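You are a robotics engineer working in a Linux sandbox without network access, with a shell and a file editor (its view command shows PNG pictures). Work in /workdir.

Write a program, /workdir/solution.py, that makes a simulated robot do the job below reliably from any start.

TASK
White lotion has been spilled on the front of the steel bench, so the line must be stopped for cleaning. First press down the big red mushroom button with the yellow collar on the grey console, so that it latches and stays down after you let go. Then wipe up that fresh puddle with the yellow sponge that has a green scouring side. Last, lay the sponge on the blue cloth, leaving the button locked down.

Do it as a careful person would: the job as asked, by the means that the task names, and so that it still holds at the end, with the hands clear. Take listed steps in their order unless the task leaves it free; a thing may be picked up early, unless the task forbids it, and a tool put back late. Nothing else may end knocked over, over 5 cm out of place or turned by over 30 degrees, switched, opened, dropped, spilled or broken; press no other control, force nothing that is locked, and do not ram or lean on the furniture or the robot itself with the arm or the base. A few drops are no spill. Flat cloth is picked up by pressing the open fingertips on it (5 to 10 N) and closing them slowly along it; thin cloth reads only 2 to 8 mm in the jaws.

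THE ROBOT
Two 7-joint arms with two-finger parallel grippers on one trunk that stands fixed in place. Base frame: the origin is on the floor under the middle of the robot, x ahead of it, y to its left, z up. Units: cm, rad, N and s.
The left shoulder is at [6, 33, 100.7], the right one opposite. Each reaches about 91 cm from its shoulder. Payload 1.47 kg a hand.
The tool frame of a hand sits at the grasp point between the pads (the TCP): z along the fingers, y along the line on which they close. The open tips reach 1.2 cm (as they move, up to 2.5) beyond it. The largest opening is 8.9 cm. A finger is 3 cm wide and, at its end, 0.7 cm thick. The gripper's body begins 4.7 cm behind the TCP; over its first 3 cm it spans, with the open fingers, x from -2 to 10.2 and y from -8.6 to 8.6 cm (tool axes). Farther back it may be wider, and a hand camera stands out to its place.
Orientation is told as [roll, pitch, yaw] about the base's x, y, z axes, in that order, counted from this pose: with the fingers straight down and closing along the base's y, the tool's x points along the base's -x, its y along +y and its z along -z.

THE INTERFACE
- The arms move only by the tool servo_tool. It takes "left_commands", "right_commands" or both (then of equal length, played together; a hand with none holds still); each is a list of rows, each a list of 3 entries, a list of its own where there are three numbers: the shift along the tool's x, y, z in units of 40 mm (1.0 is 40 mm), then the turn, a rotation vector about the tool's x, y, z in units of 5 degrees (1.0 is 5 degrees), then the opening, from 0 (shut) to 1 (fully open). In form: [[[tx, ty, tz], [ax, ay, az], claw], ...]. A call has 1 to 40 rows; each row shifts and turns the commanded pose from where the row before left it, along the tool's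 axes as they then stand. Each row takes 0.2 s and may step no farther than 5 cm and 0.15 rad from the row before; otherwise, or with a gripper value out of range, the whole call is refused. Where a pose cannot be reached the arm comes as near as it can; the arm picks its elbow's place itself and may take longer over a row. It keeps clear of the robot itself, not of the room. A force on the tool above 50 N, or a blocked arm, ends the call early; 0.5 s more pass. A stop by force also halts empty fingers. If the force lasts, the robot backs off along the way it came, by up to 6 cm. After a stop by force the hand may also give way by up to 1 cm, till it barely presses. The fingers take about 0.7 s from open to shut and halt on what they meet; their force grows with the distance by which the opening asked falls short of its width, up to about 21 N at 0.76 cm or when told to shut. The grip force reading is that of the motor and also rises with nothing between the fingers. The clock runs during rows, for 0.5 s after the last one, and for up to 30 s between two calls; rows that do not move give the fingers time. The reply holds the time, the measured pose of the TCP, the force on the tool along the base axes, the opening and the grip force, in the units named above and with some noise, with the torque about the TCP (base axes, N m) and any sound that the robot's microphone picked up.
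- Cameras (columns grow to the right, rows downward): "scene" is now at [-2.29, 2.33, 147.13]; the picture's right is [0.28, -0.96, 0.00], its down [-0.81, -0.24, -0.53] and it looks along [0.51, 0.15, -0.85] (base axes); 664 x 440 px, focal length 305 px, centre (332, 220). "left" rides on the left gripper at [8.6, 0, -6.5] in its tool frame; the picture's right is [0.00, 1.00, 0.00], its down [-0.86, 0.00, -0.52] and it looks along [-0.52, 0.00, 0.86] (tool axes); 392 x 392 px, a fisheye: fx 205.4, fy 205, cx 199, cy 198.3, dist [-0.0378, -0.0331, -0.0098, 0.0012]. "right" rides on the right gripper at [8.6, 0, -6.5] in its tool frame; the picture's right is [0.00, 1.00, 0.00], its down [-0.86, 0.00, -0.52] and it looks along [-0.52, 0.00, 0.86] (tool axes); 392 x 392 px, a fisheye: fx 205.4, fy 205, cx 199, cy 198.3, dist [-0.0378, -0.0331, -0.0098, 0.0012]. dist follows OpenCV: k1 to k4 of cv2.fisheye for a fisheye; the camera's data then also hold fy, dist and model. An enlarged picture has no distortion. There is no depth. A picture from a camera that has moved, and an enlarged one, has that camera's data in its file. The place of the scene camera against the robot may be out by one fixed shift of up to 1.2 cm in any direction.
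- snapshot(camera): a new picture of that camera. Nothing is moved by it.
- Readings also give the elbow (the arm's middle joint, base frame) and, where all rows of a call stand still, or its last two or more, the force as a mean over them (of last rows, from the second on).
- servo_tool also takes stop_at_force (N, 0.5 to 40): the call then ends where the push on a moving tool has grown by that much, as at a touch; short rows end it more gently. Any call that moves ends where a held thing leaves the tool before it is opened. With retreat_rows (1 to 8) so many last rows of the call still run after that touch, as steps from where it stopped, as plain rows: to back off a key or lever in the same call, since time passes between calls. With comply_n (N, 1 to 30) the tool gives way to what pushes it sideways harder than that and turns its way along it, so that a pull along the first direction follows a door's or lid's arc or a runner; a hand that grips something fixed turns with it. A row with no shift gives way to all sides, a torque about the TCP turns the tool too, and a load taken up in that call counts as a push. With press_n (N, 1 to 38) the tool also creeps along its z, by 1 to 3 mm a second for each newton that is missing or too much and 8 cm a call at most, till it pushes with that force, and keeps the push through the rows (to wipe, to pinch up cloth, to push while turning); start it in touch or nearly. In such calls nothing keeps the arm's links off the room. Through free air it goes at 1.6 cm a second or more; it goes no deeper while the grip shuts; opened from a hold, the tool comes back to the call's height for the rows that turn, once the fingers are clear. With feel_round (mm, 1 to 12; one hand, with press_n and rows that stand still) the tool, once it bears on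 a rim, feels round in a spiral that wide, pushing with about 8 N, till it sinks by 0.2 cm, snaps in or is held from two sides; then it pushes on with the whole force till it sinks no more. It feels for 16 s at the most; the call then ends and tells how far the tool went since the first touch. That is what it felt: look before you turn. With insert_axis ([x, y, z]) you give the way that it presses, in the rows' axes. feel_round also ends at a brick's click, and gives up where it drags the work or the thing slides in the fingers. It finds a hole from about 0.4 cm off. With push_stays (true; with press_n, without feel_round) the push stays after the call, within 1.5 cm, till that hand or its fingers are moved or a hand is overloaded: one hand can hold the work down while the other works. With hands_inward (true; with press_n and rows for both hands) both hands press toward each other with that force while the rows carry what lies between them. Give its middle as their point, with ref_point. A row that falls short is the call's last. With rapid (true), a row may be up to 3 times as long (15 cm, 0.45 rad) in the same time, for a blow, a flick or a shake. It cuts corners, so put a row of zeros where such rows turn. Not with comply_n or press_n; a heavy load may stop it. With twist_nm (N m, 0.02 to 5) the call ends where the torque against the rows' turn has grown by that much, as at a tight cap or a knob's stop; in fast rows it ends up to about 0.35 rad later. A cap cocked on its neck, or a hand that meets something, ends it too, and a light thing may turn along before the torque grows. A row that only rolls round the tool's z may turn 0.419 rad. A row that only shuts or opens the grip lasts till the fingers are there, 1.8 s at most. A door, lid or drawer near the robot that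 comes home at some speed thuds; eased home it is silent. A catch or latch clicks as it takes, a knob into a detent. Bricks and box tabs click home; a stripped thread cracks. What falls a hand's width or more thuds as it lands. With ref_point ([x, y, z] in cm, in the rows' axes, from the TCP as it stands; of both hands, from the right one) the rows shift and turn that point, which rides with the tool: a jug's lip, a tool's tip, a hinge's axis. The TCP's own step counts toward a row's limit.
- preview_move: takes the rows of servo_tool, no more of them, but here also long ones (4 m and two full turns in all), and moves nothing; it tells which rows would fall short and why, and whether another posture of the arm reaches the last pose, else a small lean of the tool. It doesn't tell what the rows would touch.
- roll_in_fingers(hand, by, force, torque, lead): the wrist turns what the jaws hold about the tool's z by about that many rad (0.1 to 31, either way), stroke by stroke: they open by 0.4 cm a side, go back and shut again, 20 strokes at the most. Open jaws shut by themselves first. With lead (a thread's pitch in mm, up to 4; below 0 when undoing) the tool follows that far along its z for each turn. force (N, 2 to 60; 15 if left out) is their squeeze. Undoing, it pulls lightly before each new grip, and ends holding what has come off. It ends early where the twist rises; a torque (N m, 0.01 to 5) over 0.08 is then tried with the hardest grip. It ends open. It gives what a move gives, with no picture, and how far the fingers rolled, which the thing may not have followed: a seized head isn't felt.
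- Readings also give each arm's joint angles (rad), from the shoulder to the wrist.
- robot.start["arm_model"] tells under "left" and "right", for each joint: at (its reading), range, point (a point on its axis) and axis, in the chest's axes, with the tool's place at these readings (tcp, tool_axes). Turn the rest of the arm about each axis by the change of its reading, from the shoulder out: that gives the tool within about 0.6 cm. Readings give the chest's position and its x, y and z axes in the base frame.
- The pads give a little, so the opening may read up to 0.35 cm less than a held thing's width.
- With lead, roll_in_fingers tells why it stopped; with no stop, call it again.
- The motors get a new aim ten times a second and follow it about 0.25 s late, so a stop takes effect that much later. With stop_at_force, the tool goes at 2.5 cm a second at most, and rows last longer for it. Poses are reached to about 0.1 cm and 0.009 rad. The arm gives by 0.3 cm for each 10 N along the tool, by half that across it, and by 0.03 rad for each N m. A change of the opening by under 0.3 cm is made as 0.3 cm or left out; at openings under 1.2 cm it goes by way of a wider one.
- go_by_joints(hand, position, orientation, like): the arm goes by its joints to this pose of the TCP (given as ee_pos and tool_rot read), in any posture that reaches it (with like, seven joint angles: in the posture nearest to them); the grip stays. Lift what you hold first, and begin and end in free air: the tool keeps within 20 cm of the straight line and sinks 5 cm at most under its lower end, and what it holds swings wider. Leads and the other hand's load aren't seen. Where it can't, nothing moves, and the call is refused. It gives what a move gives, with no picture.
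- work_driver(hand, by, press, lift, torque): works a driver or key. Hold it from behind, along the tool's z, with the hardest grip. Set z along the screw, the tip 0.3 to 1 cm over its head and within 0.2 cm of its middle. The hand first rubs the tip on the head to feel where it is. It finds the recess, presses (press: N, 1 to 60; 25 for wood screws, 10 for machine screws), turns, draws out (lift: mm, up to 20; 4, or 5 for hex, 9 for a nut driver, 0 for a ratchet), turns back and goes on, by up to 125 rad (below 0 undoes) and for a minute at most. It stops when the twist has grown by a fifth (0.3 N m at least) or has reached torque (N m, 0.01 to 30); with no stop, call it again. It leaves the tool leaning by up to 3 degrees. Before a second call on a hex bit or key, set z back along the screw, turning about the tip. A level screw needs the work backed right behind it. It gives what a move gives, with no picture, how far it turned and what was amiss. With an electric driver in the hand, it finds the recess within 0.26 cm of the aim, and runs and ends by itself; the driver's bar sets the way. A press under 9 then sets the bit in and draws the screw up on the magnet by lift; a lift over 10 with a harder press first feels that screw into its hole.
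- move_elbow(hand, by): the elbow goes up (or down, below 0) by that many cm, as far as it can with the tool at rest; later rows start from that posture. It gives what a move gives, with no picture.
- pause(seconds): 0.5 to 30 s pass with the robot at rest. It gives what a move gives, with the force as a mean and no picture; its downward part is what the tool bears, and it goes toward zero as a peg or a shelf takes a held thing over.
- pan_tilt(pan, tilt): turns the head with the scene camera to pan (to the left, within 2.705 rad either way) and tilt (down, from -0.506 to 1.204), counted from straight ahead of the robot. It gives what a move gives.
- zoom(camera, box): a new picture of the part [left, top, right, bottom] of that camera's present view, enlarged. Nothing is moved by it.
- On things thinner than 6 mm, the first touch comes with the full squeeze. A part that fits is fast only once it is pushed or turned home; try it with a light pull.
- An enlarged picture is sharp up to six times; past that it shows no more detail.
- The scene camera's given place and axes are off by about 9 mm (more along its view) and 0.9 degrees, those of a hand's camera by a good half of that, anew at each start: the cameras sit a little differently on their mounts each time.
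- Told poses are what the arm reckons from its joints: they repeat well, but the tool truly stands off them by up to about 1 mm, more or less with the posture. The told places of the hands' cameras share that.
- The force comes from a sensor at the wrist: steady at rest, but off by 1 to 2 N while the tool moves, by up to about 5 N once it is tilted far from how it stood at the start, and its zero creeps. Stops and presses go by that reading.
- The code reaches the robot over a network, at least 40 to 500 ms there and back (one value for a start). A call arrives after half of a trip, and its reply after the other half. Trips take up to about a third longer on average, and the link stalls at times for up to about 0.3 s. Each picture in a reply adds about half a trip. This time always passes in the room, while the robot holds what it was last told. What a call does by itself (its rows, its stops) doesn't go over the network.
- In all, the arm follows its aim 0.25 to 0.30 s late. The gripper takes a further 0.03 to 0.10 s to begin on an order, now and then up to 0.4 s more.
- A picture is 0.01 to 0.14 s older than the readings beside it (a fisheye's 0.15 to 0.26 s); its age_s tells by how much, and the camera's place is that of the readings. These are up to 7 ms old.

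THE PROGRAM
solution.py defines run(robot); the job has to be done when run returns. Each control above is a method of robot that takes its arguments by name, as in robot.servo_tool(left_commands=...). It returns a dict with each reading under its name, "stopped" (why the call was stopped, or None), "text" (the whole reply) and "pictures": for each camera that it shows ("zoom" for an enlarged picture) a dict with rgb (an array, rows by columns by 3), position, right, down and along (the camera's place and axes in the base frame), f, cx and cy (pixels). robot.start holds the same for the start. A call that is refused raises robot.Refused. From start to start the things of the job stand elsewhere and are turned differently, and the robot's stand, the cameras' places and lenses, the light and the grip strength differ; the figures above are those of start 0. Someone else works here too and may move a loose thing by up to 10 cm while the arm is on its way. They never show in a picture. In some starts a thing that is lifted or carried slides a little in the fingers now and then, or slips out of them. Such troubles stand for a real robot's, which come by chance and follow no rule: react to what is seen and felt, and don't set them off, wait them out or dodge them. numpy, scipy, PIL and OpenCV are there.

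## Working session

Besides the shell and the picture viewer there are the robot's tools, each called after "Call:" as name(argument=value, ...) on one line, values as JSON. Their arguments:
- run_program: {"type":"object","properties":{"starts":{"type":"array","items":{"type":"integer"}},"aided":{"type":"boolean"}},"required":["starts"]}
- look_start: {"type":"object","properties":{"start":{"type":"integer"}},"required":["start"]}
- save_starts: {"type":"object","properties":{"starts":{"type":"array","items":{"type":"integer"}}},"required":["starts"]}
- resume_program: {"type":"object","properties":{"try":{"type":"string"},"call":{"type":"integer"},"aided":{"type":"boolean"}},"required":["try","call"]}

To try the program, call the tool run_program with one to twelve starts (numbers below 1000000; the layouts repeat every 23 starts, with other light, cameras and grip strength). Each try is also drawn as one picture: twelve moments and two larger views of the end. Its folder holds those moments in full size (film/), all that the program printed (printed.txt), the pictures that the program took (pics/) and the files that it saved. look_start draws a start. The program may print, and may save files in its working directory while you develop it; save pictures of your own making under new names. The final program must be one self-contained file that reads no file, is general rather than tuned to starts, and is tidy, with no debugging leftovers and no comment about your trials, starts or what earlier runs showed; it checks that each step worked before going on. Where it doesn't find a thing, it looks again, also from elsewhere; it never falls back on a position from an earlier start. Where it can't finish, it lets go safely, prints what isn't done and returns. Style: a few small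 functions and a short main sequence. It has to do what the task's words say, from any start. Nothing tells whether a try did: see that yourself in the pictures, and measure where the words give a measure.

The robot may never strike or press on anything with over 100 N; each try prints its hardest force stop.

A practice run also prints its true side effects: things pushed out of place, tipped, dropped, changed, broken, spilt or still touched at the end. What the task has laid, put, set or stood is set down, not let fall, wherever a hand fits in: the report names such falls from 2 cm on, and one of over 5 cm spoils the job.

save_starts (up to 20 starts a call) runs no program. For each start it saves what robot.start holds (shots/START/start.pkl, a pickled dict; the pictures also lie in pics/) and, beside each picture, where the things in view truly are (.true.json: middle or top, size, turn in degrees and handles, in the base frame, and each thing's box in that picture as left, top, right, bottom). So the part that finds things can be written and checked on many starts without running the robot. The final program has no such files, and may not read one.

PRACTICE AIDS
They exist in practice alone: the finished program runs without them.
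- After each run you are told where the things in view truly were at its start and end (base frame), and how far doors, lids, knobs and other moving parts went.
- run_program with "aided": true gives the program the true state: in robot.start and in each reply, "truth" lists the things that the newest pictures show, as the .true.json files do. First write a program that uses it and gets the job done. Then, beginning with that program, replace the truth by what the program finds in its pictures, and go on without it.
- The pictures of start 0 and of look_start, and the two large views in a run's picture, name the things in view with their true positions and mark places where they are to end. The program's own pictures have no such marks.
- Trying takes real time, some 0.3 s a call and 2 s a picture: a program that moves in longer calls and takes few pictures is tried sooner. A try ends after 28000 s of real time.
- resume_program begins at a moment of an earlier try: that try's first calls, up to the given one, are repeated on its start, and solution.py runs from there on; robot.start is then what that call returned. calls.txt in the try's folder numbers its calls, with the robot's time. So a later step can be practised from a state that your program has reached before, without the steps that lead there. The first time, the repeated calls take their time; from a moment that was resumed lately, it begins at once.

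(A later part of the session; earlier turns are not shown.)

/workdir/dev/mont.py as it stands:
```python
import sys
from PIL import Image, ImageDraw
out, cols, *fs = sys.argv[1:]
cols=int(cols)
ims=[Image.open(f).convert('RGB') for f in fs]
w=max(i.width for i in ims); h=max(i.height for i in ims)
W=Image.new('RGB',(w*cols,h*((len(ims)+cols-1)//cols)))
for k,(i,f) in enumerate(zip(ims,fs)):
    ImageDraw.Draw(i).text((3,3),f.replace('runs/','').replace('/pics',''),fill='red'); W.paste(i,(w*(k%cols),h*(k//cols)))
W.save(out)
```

```bash
cd /workdir && cat runs/011_start71/log.txt | cut -c1-230; ls runs/011_start71 runs/011_start71/pics
```

```text
   3.6 press_stop/rest/move                           r 14 p[35.99, -56.02, 112.06] yaw1.57 F[-0.2, 0.0, 0.1] o0.0 g22.0 j4=1.92 j7=1.03 e[1, -34, 130] 
       press_stop/locate_button/search/turn_head      pan_tilt {'pan': 0.1, 'tilt': 0.95}
       press_stop/locate_button/search/look           snapshot {'camera': 'scene'}
          > find_button [ 67.53 -34.95  94.  ] 6.2x3.9 yaw 168
   8.7 press_stop/locate_button/move                  r 11 p[59.55, -34.86, 105.12] yaw1.57 F[-0.4, -0.2, 0.3] o0.0 g22.9 j4=1.56 j7=1.53 e[17, -33, 128] 
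       press_stop/locate_button/look                  snapshot {'camera': 'right'}
          > find_button [ 67.41 -32.73  94.  ] 4.4x4.3 yaw 10
  15.5 press_stop/locate_button/move                  r 27 p[59.48, -34.82, 105.05] yaw-1.57 F[0.1, 0.1, 0.3] o0.0 g23.1 j4=1.56 j7=-1.58 e[17, -34, 128] 
       press_stop/locate_button/look                  snapshot {'camera': 'right'}
          > find_button [ 66.39 -32.34  94.  ] 4.2x4.2 yaw 5
          > crossing [ 67.06649517 -32.57259694  93.60039772]
  17.8 press_stop/push_button/move                    r  4 p[67.1, -32.62, 99.56] yaw-1.57 F[-0.1, 0.0, 0.0] o0.0 g22.4 j4=1.30 j7=-1.51 e[24, -34, 124] 
  21.8 press_stop/push_button/feel_down               r 30 p[67.09, -32.61, 97.09] yaw-1.57 F[-0.2, -0.2, 0.8] o0.0 g22.5 j4=1.37 j7=-1.50 e[24, -34, 124] TOUCH
  25.3 press_stop/push_button/feel_down               r 21 p[67.06, -32.62, 96.28] yaw-1.57 F[-0.4, -0.3, 0.6] o0.0 g22.4 j4=1.38 j7=-1.51 e[25, -34, 124] TOUCH heard: click
  26.7 press_stop/push_button/move                    r  2 p[67.06, -32.63, 99.6] yaw-1.57 F[-0.5, -0.1, 0.1] o0.0 g22.8 j4=1.30 j7=-1.51 e[24, -34, 124] 
  30.5 press_stop/push_button/feel_down               r 15 p[67.09, -32.68, 96.53] yaw-1.57 F[-0.3, 0.1, -0.1] o0.0 g22.3 j4=1.38 j7=-1.51 e[24, -35, 124] 
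  32.0 press_stop/push_button/move                    r  2 p[67.08, -32.6, 99.71] yaw-1.57 F[-0.4, 0.0, 0.2] o0.0 g22.8 j4=1.30 j7=-1.51 e[24, -34, 124] 
  35.6 press_stop/rest/move                           r 14 p[35.94, -55.94, 112.08] yaw-1.57 F[-0.2, 0.0, 0.2] o0.0 g22.3 j4=1.93 j7=-2.18 e[1, -32, 130] 
  42.0 wipe_puddle/rest/move                          l 27 p[35.94, 16.01, 112.11] yaw-3.14 F[-0.2, -0.2, -0.1] o8.88 g0.1 j4=2.02 j7=0.50 e[-1, 36, 129] 
       wipe_puddle/align/look                         snapshot {'camera': 'scene'}
       wipe_puddle/align/look                         snapshot {'camera': 'left'}
          > find_sponge [31.24 32.76 88.2 ] 9.2x6.4 yaw 17
          > find_sponge [30.89 32.17 88.2 ] 9.7x6.4 yaw 16
          > find_cloth [ 37.76 -17.96  85.  ] 20.4x20.1 yaw 93
          > find_cloth [ 37.31 -20.22  85.  ] 20.9x20.9 yaw 1
       wipe_puddle/search/look                        snapshot {'camera': 'scene'}
          > find_puddle (808, array([32.8,  0.2]), array([40. ,  9.2]))
       wipe_puddle/search/look                        snapshot {'camera': 'scene'}
          > find_cloth [ 37.71 -18.79  85.  ] 20.9x20.9 yaw 91
  46.4 wipe_puddle/pick_sponge/grip/wait              l  6 p[35.95, 16.01, 112.13] yaw3.14 F[-0.1, -0.2, -0.1] o8.88 g0.0 j4=2.02 j7=0.50 e[-1, 36, 129] 
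  47.5 wipe_puddle/pick_sponge/move                   l  1 p[35.95, 16.01, 112.12] yaw3.14 F[-0.1, -0.2, -0.1] o8.88 g0.1 j4=2.02 j7=0.50 e[-1, 36, 129] 
       wipe_puddle/pick_sponge/hover_over_sponge/look snapshot {'camera': 'left'}
          > find_sponge [31.12 32.72 88.2 ] 9.5x6.4 yaw 17
  53.7 pick_sponge/hover_over_sponge/move             l 24 p[31.13, 32.65, 100.03] yaw0.29 F[-0.1, 0.0, -0.1] o8.88 g0.0 j4=2.56 j7=-2.20 e[-5, 55, 118] 
       wipe_puddle/pick_sponge/hover_over_sponge/look snapshot {'camera': 'left'}
          > find_sponge [28.95 32.68 88.2 ] 9.1x6.2 yaw 17
  55.9 pick_sponge/hover_over_sponge/move             l  3 p[28.98, 32.68, 93.16] yaw0.30 F[0.0, 0.3, 0.0] o8.88 g0.0 j4=2.78 j7=-2.18 e[-7, 55, 116] 
       wipe_puddle/pick_sponge/hover_over_sponge/look snapshot {'camera': 'left'}
          > find_sponge [28.8  32.63 88.2 ] 9.2x6.2 yaw 17
  63.6 wipe_puddle/pick_sponge/feel_down              l 40 p[28.99, 32.68, 86.04] yaw0.30 F[-0.4, 0.3, 0.9] o8.88 g0.2 j4=2.92 j7=-2.16 e[-7, 54, 117] TOUCH
  64.7 wipe_puddle/pick_sponge/move                   l  1 p[28.96, 32.67, 87.96] yaw0.30 F[0.1, -0.1, -0.1] o8.88 g0.0 j4=2.89 j7=-2.17 e[-8, 55, 116] 
       wipe_puddle/pick_sponge/look                   snapshot {'camera': 'left'}
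          > find_sponge [28.72 32.62 88.04] 9.3x6.2 yaw 17
  67.6 wipe_puddle/pick_sponge/grip/wait              l  6 p[29.01, 32.67, 88.07] yaw0.30 F[0.1, 0.1, 3.7] o4.89 g7.8 j4=2.89 j7=-2.17 e[-8, 55, 116] 
  69.3 wipe_puddle/stroke/carry                       l  4 p[28.92, 32.67, 91.05] yaw0.30 F[0.1, 0.0, -0.1] o4.83 g6.2 j4=2.83 j7=-2.18 e[-8, 55, 116] 
  75.0 wipe_puddle/stroke/carry                       l 24 p[36.45, -3.46, 91.0] yaw-3.14 F[0.1, 0.2, -0.2] o4.83 g6.2 j4=2.11 j7=0.86 e[11, 27, 129] 
  78.7 stroke/set_down/feel_down                      l 16 p[36.5, -3.42, 88.25] yaw3.14 F[0.0, 0.1, 1.7] o4.89 g6.5 j4=2.15 j7=0.87 e[11, 26, 129] TOUCH
  80.1 wipe_puddle/stroke/wait                        l  3 p[36.5, -3.43, 88.16] yaw3.14 F[-0.1, 0.1, 2.9] o4.89 g7.4 j4=2.15 j7=0.87 e[11, 26, 129] 
  89.0 wipe_puddle/stroke                             l 40 p[36.44, 3.67, 88.0] yaw3.14 F[0.0, -1.9, 3.9] o4.89 g7.1 j4=2.36 j7=0.77 e[9, 30, 130] 
  97.9 wipe_puddle/stroke                             l 40 p[36.45, 10.87, 87.97] yaw3.14 F[-0.1, -2.0, 4.0] o4.89 g7.3 j4=2.52 j7=0.67 e[6, 34, 130] 
  99.8 wipe_puddle/stroke                             l  5 p[36.47, 11.76, 87.99] yaw-3.14 F[0.1, -1.9, 4.1] o4.89 g7.5 j4=2.53 j7=0.65 e[6, 35, 130] 
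 101.5 wipe_puddle/inspect/carry                      l  4 p[36.41, 11.89, 90.91] yaw-3.14 F[-0.1, -0.1, -0.3] o4.83 g6.0 j4=2.48 j7=0.67 e[5, 36, 130] 
 104.0 wipe_puddle/inspect/carry                      l  8 p[36.4, 26.34, 91.21] yaw-3.14 F[0.0, 0.0, -0.1] o4.83 g6.4 j4=2.66 j7=0.42 e[-1, 41, 129] 
       wipe_puddle/inspect/close_up/look              snapshot {'camera': 'scene'}
       wipe_puddle/inspect/close_up                   zoom {'camera': 'scene', 'box': [268, 212, 381, 288]}
          > find_marks ((2857, array([31.1,  6.7]), array([38.4, 16.2])), 'box', [29.2, -3.2], [43.5, 17.2], np.float64(84.84))
       wipe_puddle/search/look                        snapshot {'camera': 'scene'}
          > find_cloth [ 37.81 -18.85  84.84] 20.9x20.9 yaw 1
 109.0 wipe_puddle/stroke/carry                       l 12 p[34.76, 2.96, 91.16] yaw3.14 F[0.0, 0.3, -0.3] o4.83 g5.7 j4=2.33 j7=0.81 e[8, 32, 130] 
 112.7 stroke/set_down/feel_down                      l 16 p[34.77, 3.0, 88.28] yaw3.14 F[-0.1, -0.2, 1.4] o4.89 g7.0 j4=2.37 j7=0.81 e[8, 31, 130] TOUCH
 114.2 wipe_puddle/stroke/wait                        l  3 p[34.73, 3.0, 88.22] yaw3.14 F[0.0, -0.2, 2.3] o4.89 g6.8 j4=2.37 j7=0.81 e[8, 31, 130] 
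 123.1 wipe_puddle/stroke                             l 40 p[34.85, 10.09, 87.96] yaw3.14 F[-0.3, -2.0, 4.0] o4.89 g7.3 j4=2.54 j7=0.69 e[6, 34, 130] 
 132.0 wipe_puddle/stroke                             l 40 p[34.79, 17.37, 87.97] yaw3.14 F[-0.1, -2.0, 4.0] o4.89 g7.1 j4=2.67 j7=0.56 e[2, 37, 130] 
 134.4 wipe_puddle/stroke                             l  8 p[34.79, 18.72, 87.98] yaw3.14 F[0.3, -2.1, 3.8] o4.89 g7.1 j4=2.69 j7=0.54 e[2, 38, 130] 
 136.2 wipe_puddle/inspect/carry                      l  4 p[34.74, 18.9, 90.99] yaw3.14 F[0.1, -0.1, 0.0] o4.83 g6.2 j4=2.64 j7=0.54 e[0, 39, 129] 
 138.7 wipe_puddle/inspect/carry                      l  8 p[36.44, 33.2, 91.15] yaw3.14 F[-0.1, -0.1, -0.1] o4.83 g5.7 j4=2.67 j7=0.23 e[-3, 40, 128] 
       wipe_puddle/inspect/close_up/look              snapshot {'camera': 'scene'}
       wipe_puddle/inspect/close_up                   zoom {'camera': 'scene', 'box': [234, 209, 381, 288]}
          > find_marks ((420, array([36.6, 21.3]), array([37.9, 22.5])), 'box', [29.2, -3.2], [43.5, 24.2], np.float64(84.84))
       wipe_puddle/search/look                        snapshot {'camera': 'scene'}
          > find_cloth [ 37.8  -18.85  84.84] 20.9x20.9 yaw 91
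 142.8 wipe_puddle/stroke/carry                       l  8 p[37.13, 17.59, 91.24] yaw3.14 F[0.0, -0.2, -0.2] o4.83 g6.2 j4=2.56 j7=0.53 e[2, 37, 130] 
 146.7 stroke/set_down/feel_down                      l 17 p[37.23, 17.62, 88.25] yaw3.14 F[-0.3, 0.2, 1.9] o4.89 g6.6 j4=2.60 j7=0.51 e[4, 36, 130] TOUCH
 148.1 wipe_puddle/stroke/wait                        l  3 p[37.21, 17.67, 88.19] yaw3.14 F[-0.1, -0.3, 2.7] o4.89 g6.7 j4=2.60 j7=0.51 e[4, 36, 130] 
 157.0 wipe_puddle/stroke                             l 40 p[37.26, 24.74, 88.01] yaw3.14 F[-0.6, -1.6, 3.7] o4.89 g7.5 j4=2.68 j7=0.37 e[1, 38, 130] 
 158.3 wipe_puddle/stroke                             l  2 p[37.27, 25.13, 88.01] yaw3.14 F[-0.2, -1.8, 4.0] o4.89 g7.9 j4=2.68 j7=0.37 e[1, 38, 130] 
 160.0 wipe_puddle/inspect/carry                      l  4 p[37.16, 25.22, 90.93] yaw3.14 F[-0.1, 0.1, -0.2] o4.83 g6.4 j4=2.64 j7=0.37 e[0, 38, 129] 
 162.5 wipe_puddle/inspect/carry                      l  8 p[36.4, 39.52, 91.22] yaw-3.14 F[0.2, -0.1, -0.1] o4.83 g6.1 j4=2.65 j7=0.06 e[-4, 39, 128] 
       wipe_puddle/inspect/close_up/look              snapshot {'camera': 'scene'}
       wipe_puddle/inspect/close_up                   zoom {'camera': 'scene', 'box': [203, 207, 381, 288]}
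          > find_marks (0, 'box', [29.2, -3.2], [43.5, 30.5], np.float64(84.84))
       lay_sponge/put_on_cloth/search/look            snapshot {'camera': 'scene'}
          > find_cloth [ 37.82 -18.85  84.84] 20.9x20.9 yaw 1
 171.0 lay_sponge/put_on_cloth/carry                  l 30 p[37.68, -19.01, 91.09] yaw3.14 F[0.1, -0.2, 0.0] o4.83 g6.7 j4=1.50 j7=1.06 e[17, 17, 124] 
       lay_sponge/put_on_cloth/look                   snapshot {'camera': 'scene'}
          > find_cloth [ 37.66 -18.85  84.84] 20.9x20.6 yaw 91
 175.2 put_on_cloth/set_down/feel_down                l 16 p[37.72, -18.95, 88.37] yaw3.14 F[0.0, -0.4, 1.3] o4.89 g6.7 j4=1.53 j7=1.05 e[17, 17, 123] TOUCH
 177.7 lay_sponge/put_on_cloth/grip/wait              l  6 p[37.71, -18.96, 88.31] yaw3.14 F[-0.1, -0.3, 0.1] o8.88 g0.0 j4=1.54 j7=1.05 e[17, 17, 123] 
 180.0 lay_sponge/put_on_cloth/move                   l  7 p[37.62, -18.99, 106.85] yaw3.14 F[-0.3, 0.0, 0.3] o8.88 g0.1 j4=1.04 j7=1.05 e[17, 17, 124] 
       lay_sponge/sponge_is_on_cloth/look             snapshot {'camera': 'left'}
          > find_sponge [ 37.83 -18.97  88.04] 9.1x6.2 yaw 2
          > find_cloth [ 37.51 -18.26  84.84] 20.4x20.4 yaw 93
 183.8 lay_sponge/rest/move                           l 12 p[36.0, 16.13, 111.93] yaw3.14 F[-0.2, 0.1, 0.4] o8.88 g0.1 j4=2.02 j7=0.56 e[0, 38, 129] 
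Done: the button is latched, the puddle is wiped up and the sponge lies on the cloth.
runs/011_start71:
calls.txt
film
film.png
log.txt
pics
printed.txt
solution.py

runs/011_start71/pics:
000_left.json
000_left.png
000_right.json
000_right.png
000_scene.json
000_scene.png
004_scene.json
004_scene.png
006_right.json
006_right.png
009_right.json
009_right.png
022_scene.json
022_scene.png
023_left.json
023_left.png
024_scene.json
024_scene.png
025_scene.json
025_scene.png
028_left.json
028_left.png
031_left.json
031_left.png
033_left.json
033_left.png
037_left.json
037_left.png
054_scene.json
054_scene.png
055_zoom.json
055_zoom.png
056_scene.json
056_scene.png
068_scene.json
068_scene.png
069_zoom.json
069_zoom.png
070_scene.json
070_scene.png
080_scene.json
080_scene.png
081_zoom.json
081_zoom.png
082_scene.json
082_scene.png
084_scene.json
084_scene.png
088_left.json
088_left.png
```

```bash
cd /workdir && for d in runs/011_*; do echo == $d; grep -E "find_marks|find_puddle|crossing" $d/log.txt | cut -c1-200; grep -vE "^ +>|snapshot|zoom|pan_tilt" $d/log.txt | awk '{print}' | grep -E "\] [A-Za-z]" | grep -v "TOUCH *$" | cut -c1-60,150-400; tail -2 $d/log.txt | cut -c1-80; done
```

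```text
== runs/011_start2
          > crossing [ 66.56187168 -32.51967155  93.70172278]
          > find_puddle (815, array([31.2,  0.8]), array([38.8,  9.8]))
          > find_marks ((1645, array([33.3, 14.5]), array([36.4, 16.7])), 'box', [27.8, -2.8], [42.2, 17.8], np.float64(84.79))
          > find_marks ((76, array([35.1, 23.1]), array([35.7, 23.5])), 'box', [27.8, -2.8], [42.2, 24.7], np.float64(84.79))
          > find_marks ((2, array([34.5, 31.1]), array([34.5, 31.2])), 'box', [27.8, -2.8], [42.2, 31.5], np.float64(84.79))
   3.5 press_stop/rest/move                           r 14 p30] 
   7.8 press_stop/locate_button/move                  r 12 p128] 
  14.1 press_stop/locate_button/move                  r 27 p128] 
  15.4 press_stop/push_button/move                    r  3 p24] 
  22.3 press_stop/push_button/feel_down               r 21 p 124] TOUCH heard: click
  23.3 press_stop/push_button/move                    r  2 p 124] 
  27.1 press_stop/push_button/feel_down               r 16 p 124] 
  28.1 press_stop/push_button/move                    r  2 p124] 
  31.4 press_stop/rest/move                           r 14 p130] 
  37.4 wipe_puddle/rest/move                          l 27 p29] 
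  40.0 wipe_puddle/pick_sponge/grip/wait              l  6 p29] 
  40.8 wipe_puddle/pick_sponge/move                   l  1 p0] 
  46.3 pick_sponge/hover_over_sponge/move             l 24 p 
  47.6 pick_sponge/hover_over_sponge/move             l  3 p 
  55.6 wipe_puddle/pick_sponge/move                   l  1 p] 
  58.3 wipe_puddle/pick_sponge/grip/wait              l  6 p 
  60.1 wipe_puddle/stroke/carry                       l  3 p6] 
  65.5 wipe_puddle/stroke/carry                       l 24 p 
  70.1 wipe_puddle/stroke/wait                        l  3 p
  78.7 wipe_puddle/stroke                             l 40 p
  87.3 wipe_puddle/stroke                             l 40 p
  88.9 wipe_puddle/stroke                             l  5 p
  90.3 wipe_puddle/inspect/carry                      l  4 p 
  92.5 wipe_puddle/inspect/carry                      l  8 p 
  95.1 wipe_puddle/stroke/carry                       l  8 p
  99.6 wipe_puddle/stroke/wait                        l  3 p
 108.2 wipe_puddle/stroke                             l 40 p
 110.2 wipe_puddle/stroke                             l  7 p
 111.6 wipe_puddle/inspect/carry                      l  4 p
 113.8 wipe_puddle/inspect/carry                      l  8 p7] 
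 116.4 wipe_puddle/stroke/carry                       l  8 p 
 120.9 wipe_puddle/stroke/wait                        l  3 p
 129.1 wipe_puddle/stroke                             l 38 p 
 130.5 wipe_puddle/inspect/carry                      l  4 p] 
 132.7 wipe_puddle/inspect/carry                      l  8 p 
 139.7 lay_sponge/put_on_cloth/carry                  l 30 p
 145.4 lay_sponge/put_on_cloth/grip/wait              l  6 p] 
 147.5 lay_sponge/put_on_cloth/move                   l  7 p] 
 150.8 lay_sponge/rest/move                           l 12 p
 150.8 lay_sponge/rest/move                           l 12 p[36.01, 16.01, 111.9
Done: the button is latched, the puddle is wiped up and the sponge lies on the c
== runs/011_start22
          > crossing [ 66.18307657 -27.34474362  93.53602196]
          > find_puddle (833, array([31.2,  4.8]), array([38.8, 13.8]))
          > find_marks ((2649, array([33.5, 17.3]), array([37.3, 19.9])), 'box', [27.8, 1.2], [42.2, 21.8], np.float64(84.79))
          > find_marks ((495, array([35.1, 24.1]), array([36.5, 25.4])), 'box', [27.8, 1.2], [42.2, 27.9], np.float64(84.79))
          > find_marks (0, 'box', [27.8, 1.2], [42.2, 33.4], np.float64(84.79))
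   3.7 press_stop/rest/move                           r 14 p] 
   9.6 press_stop/locate_button/move                  r 13 p28] 
  16.6 press_stop/locate_button/move                  r 27 p 128] 
  18.9 press_stop/push_button/move                    r  3 p 124] 
  26.5 press_stop/push_button/feel_down               r 21 p24] TOUCH heard: click
  27.9 press_stop/push_button/move                    r  2 p124] 
  31.8 press_stop/push_button/feel_down               r 15 p24] 
  33.1 press_stop/push_button/move                    r  1 p25] 
  37.1 press_stop/rest/move                           r 15 p30] 
  43.4 wipe_puddle/rest/move                          l 27 p] 
  48.4 wipe_puddle/pick_sponge/grip/wait              l  6 p9] 
  49.5 wipe_puddle/pick_sponge/move                   l  1 p 
  55.3 pick_sponge/hover_over_sponge/move             l 21 p2] 
  57.5 pick_sponge/hover_over_sponge/move             l  3 p3] 
  66.4 wipe_puddle/pick_sponge/move                   l  1 p
  69.6 wipe_puddle/pick_sponge/grip/wait              l  6 p] 
  71.1 wipe_puddle/stroke/carry                       l  3 p] 
  76.2 wipe_puddle/stroke/carry                       l 21 p
  81.5 wipe_puddle/stroke/wait                        l  3 p
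  90.5 wipe_puddle/stroke                             l 40 p
  99.5 wipe_puddle/stroke                             l 40 p 
 101.5 wipe_puddle/stroke                             l  5 p 
 103.2 wipe_puddle/inspect/carry                      l  4 p] 
 105.7 wipe_puddle/inspect/carry                      l  8 p] 
 110.5 wipe_puddle/stroke/carry                       l  9 p 
 115.8 wipe_puddle/stroke/wait                        l  3 p
 124.8 wipe_puddle/stroke                             l 40 p] 
 127.7 wipe_puddle/stroke                             l 10 p 
 129.5 wipe_puddle/inspect/carry                      l  4 p] 
 132.0 wipe_puddle/inspect/carry                      l  8 p8] 
 136.7 wipe_puddle/stroke/carry                       l  9 p9] 
 142.0 wipe_puddle/stroke/wait                        l  3 p 
 150.9 wipe_puddle/stroke                             l 40 p 
 152.3 wipe_puddle/stroke                             l  2 p 
 154.0 wipe_puddle/inspect/carry                      l  4 p
 156.5 wipe_puddle/inspect/carry                      l  8 p9] 
 165.2 lay_sponge/put_on_cloth/carry                  l 29 p 
 171.8 lay_sponge/put_on_cloth/grip/wait              l  6 p] 
 174.4 lay_sponge/put_on_cloth/move                   l  7 p7] 
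 178.2 lay_sponge/rest/move                           l 11 p] 
 178.2 lay_sponge/rest/move                           l 11 p[35.92, 16.02, 112.0
Done: the button is latched, the puddle is wiped up and the sponge lies on the c
== runs/011_start5
          > crossing [ 66.56454298 -27.29074157  94.05810667]
          > find_puddle (753, array([32.5,  6.2]), array([39.5, 15. ]))
          > find_marks ((978, array([35.3, 20.1]), array([37.2, 21.9])), 'box', [29.0, 2.8], [43.0, 23.0], np.float64(84.84))
          > find_marks ((63, array([36.9, 27.9]), array([37.5, 28.3])), 'box', [29.0, 2.8], [43.0, 29.9], np.float64(84.84))
          > find_marks (0, 'box', [29.0, 2.8], [43.0, 36.3], np.float64(84.84))
   3.6 press_stop/rest/move                           r 14 p] 
   8.8 press_stop/locate_button/move                  r 13 p29] 
  15.5 press_stop/locate_button/move                  r 27 p129] 
  18.4 press_stop/push_button/move                    r  4 p124] 
  26.0 press_stop/push_button/feel_down               r 21 p124] TOUCH heard: click
  27.2 press_stop/push_button/move                    r  2 p 124] 
  31.6 press_stop/push_button/feel_down               r 17 p4] 
  32.9 press_stop/push_button/move                    r  2 p124] 
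  37.6 press_stop/rest/move                           r 15 p30] 
  43.8 wipe_puddle/rest/move                          l 27 p 
  47.8 wipe_puddle/pick_sponge/grip/wait              l  6 p 
  48.8 wipe_puddle/pick_sponge/move                   l  1 p 
  53.1 pick_sponge/hover_over_sponge/move             l 15 p16] 
  54.9 pick_sponge/hover_over_sponge/move             l  3 p 
  63.5 wipe_puddle/pick_sponge/move                   l  1 p5] 
  66.4 wipe_puddle/pick_sponge/grip/wait              l  6 p] 
  68.0 wipe_puddle/stroke/carry                       l  4 p] 
  72.3 wipe_puddle/stroke/carry                       l 17 p
  77.4 wipe_puddle/stroke/wait                        l  3 p
  86.2 wipe_puddle/stroke                             l 40 p 
  95.1 wipe_puddle/stroke                             l 40 p 
  96.7 wipe_puddle/stroke                             l  4 p] 
  98.4 wipe_puddle/inspect/carry                      l  4 p
 100.9 wipe_puddle/inspect/carry                      l  8 p 
 104.5 wipe_puddle/stroke/carry                       l  8 p
 109.6 wipe_puddle/stroke/wait                        l  3 p
 118.4 wipe_puddle/stroke                             l 40 p
 120.2 wipe_puddle/stroke                             l  5 p
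 121.9 wipe_puddle/inspect/carry                      l  4 p 
 124.3 wipe_puddle/inspect/carry                      l  8 p] 
 128.0 wipe_puddle/stroke/carry                       l  8 p
 133.1 wipe_puddle/stroke/wait                        l  3 p
 141.6 wipe_puddle/stroke                             l 38 p] 
 143.2 wipe_puddle/inspect/carry                      l  4 p9] 
 145.9 wipe_puddle/inspect/carry                      l  8 p] 
 153.8 lay_sponge/put_on_cloth/carry                  l 29 p7] 
 160.2 lay_sponge/put_on_cloth/grip/wait              l  6 p] 
 162.6 lay_sponge/put_on_cloth/move                   l  7 p] 
 166.1 lay_sponge/rest/move                           l 10 p] 
 166.1 lay_sponge/rest/move                           l 10 p[36.13, 15.96, 112.0
Done: the button is latched, the puddle is wiped up and the sponge lies on the c
== runs/011_start7
          > crossing [ 66.23056868 -27.5720788   94.80568494]
          > find_puddle (801, array([31.8,  5.8]), array([39. , 14.8]))
          > find_marks ((2036, array([34.7, 13.6]), array([40.5, 21.7])), 'box', [28.2, 2.2], [42.5, 22.8], np.float64(84.86))
          > find_marks (0, 'box', [28.2, 2.2], [42.5, 29.7], np.float64(84.86))
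   3.6 press_stop/rest/move                           r 14 p] 
   8.9 press_stop/locate_button/move                  r 13 p29] 
  15.6 press_stop/locate_button/move                  r 27 p129] 
  17.7 press_stop/push_button/move                    r  4 p 124] 
  26.2 press_stop/push_button/feel_down               r 21 p124] TOUCH heard: click
  27.4 press_stop/push_button/move                    r  2 p 124] 
  32.4 press_stop/push_button/feel_down               r 21 p124] 
  33.6 press_stop/push_button/move                    r  2 p5, 124] 
  37.5 press_stop/rest/move                           r 15 p130] 
  43.8 wipe_puddle/rest/move                          l 27 p 
  47.8 wipe_puddle/pick_sponge/grip/wait              l  6 p0] 
  48.9 wipe_puddle/pick_sponge/move                   l  1 p] 
  54.3 pick_sponge/hover_over_sponge/move             l 21 p 
  56.2 pick_sponge/hover_over_sponge/move             l  3 p
  64.6 wipe_puddle/pick_sponge/move                   l  1 p] 
  67.4 wipe_puddle/pick_sponge/grip/wait              l  6 p 
  69.0 wipe_puddle/stroke/carry                       l  4 p 
  74.1 wipe_puddle/stroke/carry                       l 21 p
  79.2 wipe_puddle/stroke/wait                        l  3 p
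  88.0 wipe_puddle/stroke                             l 40 p
  96.9 wipe_puddle/stroke                             l 40 p
  98.7 wipe_puddle/stroke                             l  5 p 
 100.3 wipe_puddle/inspect/carry                      l  4 p 
 102.7 wipe_puddle/inspect/carry                      l  8 p] 
 107.1 wipe_puddle/stroke/carry                       l 11 p
 112.2 wipe_puddle/stroke/wait                        l  3 p
 121.1 wipe_puddle/stroke                             l 40 p
 129.9 wipe_puddle/stroke                             l 40 p 
 131.5 wipe_puddle/inspect/carry                      l  4 p] 
 133.9 wipe_puddle/inspect/carry                      l  8 p8] 
 141.3 lay_sponge/put_on_cloth/carry                  l 26 p27] 
 148.0 lay_sponge/put_on_cloth/grip/wait              l  6 p
 150.3 lay_sponge/put_on_cloth/move                   l  7 p7] 
 153.5 lay_sponge/rest/move                           l 10 p 
 153.5 lay_sponge/rest/move                           l 10 p[35.96, 16.01, 112.1
Done: the button is latched, the puddle is wiped up and the sponge lies on the c
== runs/011_start71
          > crossing [ 67.06649517 -32.57259694  93.60039772]
          > find_puddle (808, array([32.8,  0.2]), array([40. ,  9.2]))
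          > find_marks ((2857, array([31.1,  6.7]), array([38.4, 16.2])), 'box', [29.2, -3.2], [43.5, 17.2], np.float64(84.84))
          > find_marks ((420, array([36.6, 21.3]), array([37.9, 22.5])), 'box', [29.2, -3.2], [43.5, 24.2], np.float64(84.84))
          > find_marks (0, 'box', [29.2, -3.2], [43.5, 30.5], np.float64(84.84))
   3.6 press_stop/rest/move                           r 14 p0] 
   8.7 press_stop/locate_button/move                  r 11 p128] 
  15.5 press_stop/locate_button/move                  r 27 p128] 
  17.8 press_stop/push_button/move                    r  4 p24] 
  25.3 press_stop/push_button/feel_down               r 21 p 124] TOUCH heard: click
  26.7 press_stop/push_button/move                    r  2 p124] 
  30.5 press_stop/push_button/feel_down               r 15 p 124] 
  32.0 press_stop/push_button/move                    r  2 p24] 
  35.6 press_stop/rest/move                           r 14 p130] 
  42.0 wipe_puddle/rest/move                          l 27 p129] 
  46.4 wipe_puddle/pick_sponge/grip/wait              l  6 p29] 
  47.5 wipe_puddle/pick_sponge/move                   l  1 p29] 
  53.7 pick_sponge/hover_over_sponge/move             l 24 p18] 
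  55.9 pick_sponge/hover_over_sponge/move             l  3 p 
  64.7 wipe_puddle/pick_sponge/move                   l  1 p6] 
  67.6 wipe_puddle/pick_sponge/grip/wait              l  6 p 
  69.3 wipe_puddle/stroke/carry                       l  4 p] 
  75.0 wipe_puddle/stroke/carry                       l 24 p 
  80.1 wipe_puddle/stroke/wait                        l  3 p
  89.0 wipe_puddle/stroke                             l 40 p
  97.9 wipe_puddle/stroke                             l 40 p 
  99.8 wipe_puddle/stroke                             l  5 p 
 101.5 wipe_puddle/inspect/carry                      l  4 p0] 
 104.0 wipe_puddle/inspect/carry                      l  8 p 
 109.0 wipe_puddle/stroke/carry                       l 12 p
 114.2 wipe_puddle/stroke/wait                        l  3 p
 123.1 wipe_puddle/stroke                             l 40 p 
 132.0 wipe_puddle/stroke                             l 40 p 
 134.4 wipe_puddle/stroke                             l  8 p
 136.2 wipe_puddle/inspect/carry                      l  4 p
 138.7 wipe_puddle/inspect/carry                      l  8 p] 
 142.8 wipe_puddle/stroke/carry                       l  8 p 
 148.1 wipe_puddle/stroke/wait                        l  3 p 
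 157.0 wipe_puddle/stroke                             l 40 p 
 158.3 wipe_puddle/stroke                             l  2 p 
 160.0 wipe_puddle/inspect/carry                      l  4 p 
 162.5 wipe_puddle/inspect/carry                      l  8 p] 
 171.0 lay_sponge/put_on_cloth/carry                  l 30 p] 
 177.7 lay_sponge/put_on_cloth/grip/wait              l  6 p3] 
 180.0 lay_sponge/put_on_cloth/move                   l  7 p4] 
 183.8 lay_sponge/rest/move                           l 12 p
 183.8 lay_sponge/rest/move                           l 12 p[36.0, 16.13, 111.93
Done: the button is latched, the puddle is wiped up and the sponge lies on the c
== runs/011_start90
          > crossing [ 71.35165743 -32.3200149   93.52273653]
          > find_puddle (801, array([36.5,  0.2]), array([43.8,  9.2]))
          > find_marks ((1449, array([38.3, 13.3]), array([41.2, 15.5])), 'box', [33.0, -3.2], [47.2, 17.2], np.float64(84.83))
          > find_marks ((61, array([39.6, 20.6]), array([40., 21.])), 'box', [33.0, -3.2], [47.2, 23.5], np.float64(84.83))
          > find_marks (0, 'box', [33.0, -3.2], [47.2, 29.0], np.float64(84.83))
   3.6 press_stop/rest/move                           r 14 p 127] 
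   8.9 press_stop/locate_button/move                  r 13 p124] 
  15.4 press_stop/locate_button/move                  r 27 p20] 
  17.2 press_stop/push_button/move                    r  3 p] 
  24.4 press_stop/push_button/feel_down               r 21 p5] TOUCH heard: click
  25.5 press_stop/push_button/move                    r  2 p16] 
  29.3 press_stop/push_button/feel_down               r 15 p] 
  30.4 press_stop/push_button/move                    r  1 p6] 
  34.2 press_stop/rest/move                           r 15 p27] 
  40.4 wipe_puddle/rest/move                          l 27 p] 
  44.1 wipe_puddle/pick_sponge/grip/wait              l  6 p] 
  45.1 wipe_puddle/pick_sponge/move                   l  1 p] 
  51.8 pick_sponge/hover_over_sponge/move             l 28 p25] 
  53.6 pick_sponge/hover_over_sponge/move             l  3 p5] 
  61.8 wipe_puddle/pick_sponge/move                   l  1 p 
  64.6 wipe_puddle/pick_sponge/grip/wait              l  6 p] 
  66.2 wipe_puddle/stroke/carry                       l  4 p25] 
  72.6 wipe_puddle/stroke/carry                       l 28 p 
  77.6 wipe_puddle/stroke/wait                        l  3 p8] 
  86.4 wipe_puddle/stroke                             l 40 p 
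  95.2 wipe_puddle/stroke                             l 40 p 
  97.0 wipe_puddle/stroke                             l  5 p 
  98.6 wipe_puddle/inspect/carry                      l  4 p
 101.0 wipe_puddle/inspect/carry                      l  8 p] 
 104.7 wipe_puddle/stroke/carry                       l  9 p
 109.7 wipe_puddle/stroke/wait                        l  3 p
 118.5 wipe_puddle/stroke                             l 40 p 
 120.7 wipe_puddle/stroke                             l  7 p] 
 122.3 wipe_puddle/inspect/carry                      l  4 p] 
 124.7 wipe_puddle/inspect/carry                      l  8 p] 
 128.3 wipe_puddle/stroke/carry                       l  8 p
 133.3 wipe_puddle/stroke/wait                        l  3 p
 141.4 wipe_puddle/stroke                             l 37 p
 143.0 wipe_puddle/inspect/carry                      l  4 p 
 145.4 wipe_puddle/inspect/carry                      l  8 p] 
 153.2 lay_sponge/put_on_cloth/carry                  l 29 p22] 
 159.6 lay_sponge/put_on_cloth/grip/wait              l  6 p1] 
 161.8 lay_sponge/put_on_cloth/move                   l  7 p 120] 
 165.5 lay_sponge/rest/move                           l 12 p9] 
 165.5 lay_sponge/rest/move                           l 12 p[35.98, 16.08, 111.9
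Done: the button is latched, the puddle is wiped up and the sponge lies on the c
```

```bash
cd /workdir && fs=""; for s in 71 2 7 90; do fs="$fs $(ls runs/011_start$s/pics/*zoom.png | head -1) $(ls runs/011_start$s/pics/*zoom.png | tail -1)"; done; python3 dev/mont.py dev/a.png 2 $fs; python3 -c "
from PIL import Image; print(Image.open('/workdir/dev/a.png').size)"
```

```text
(1328, 1760)
```

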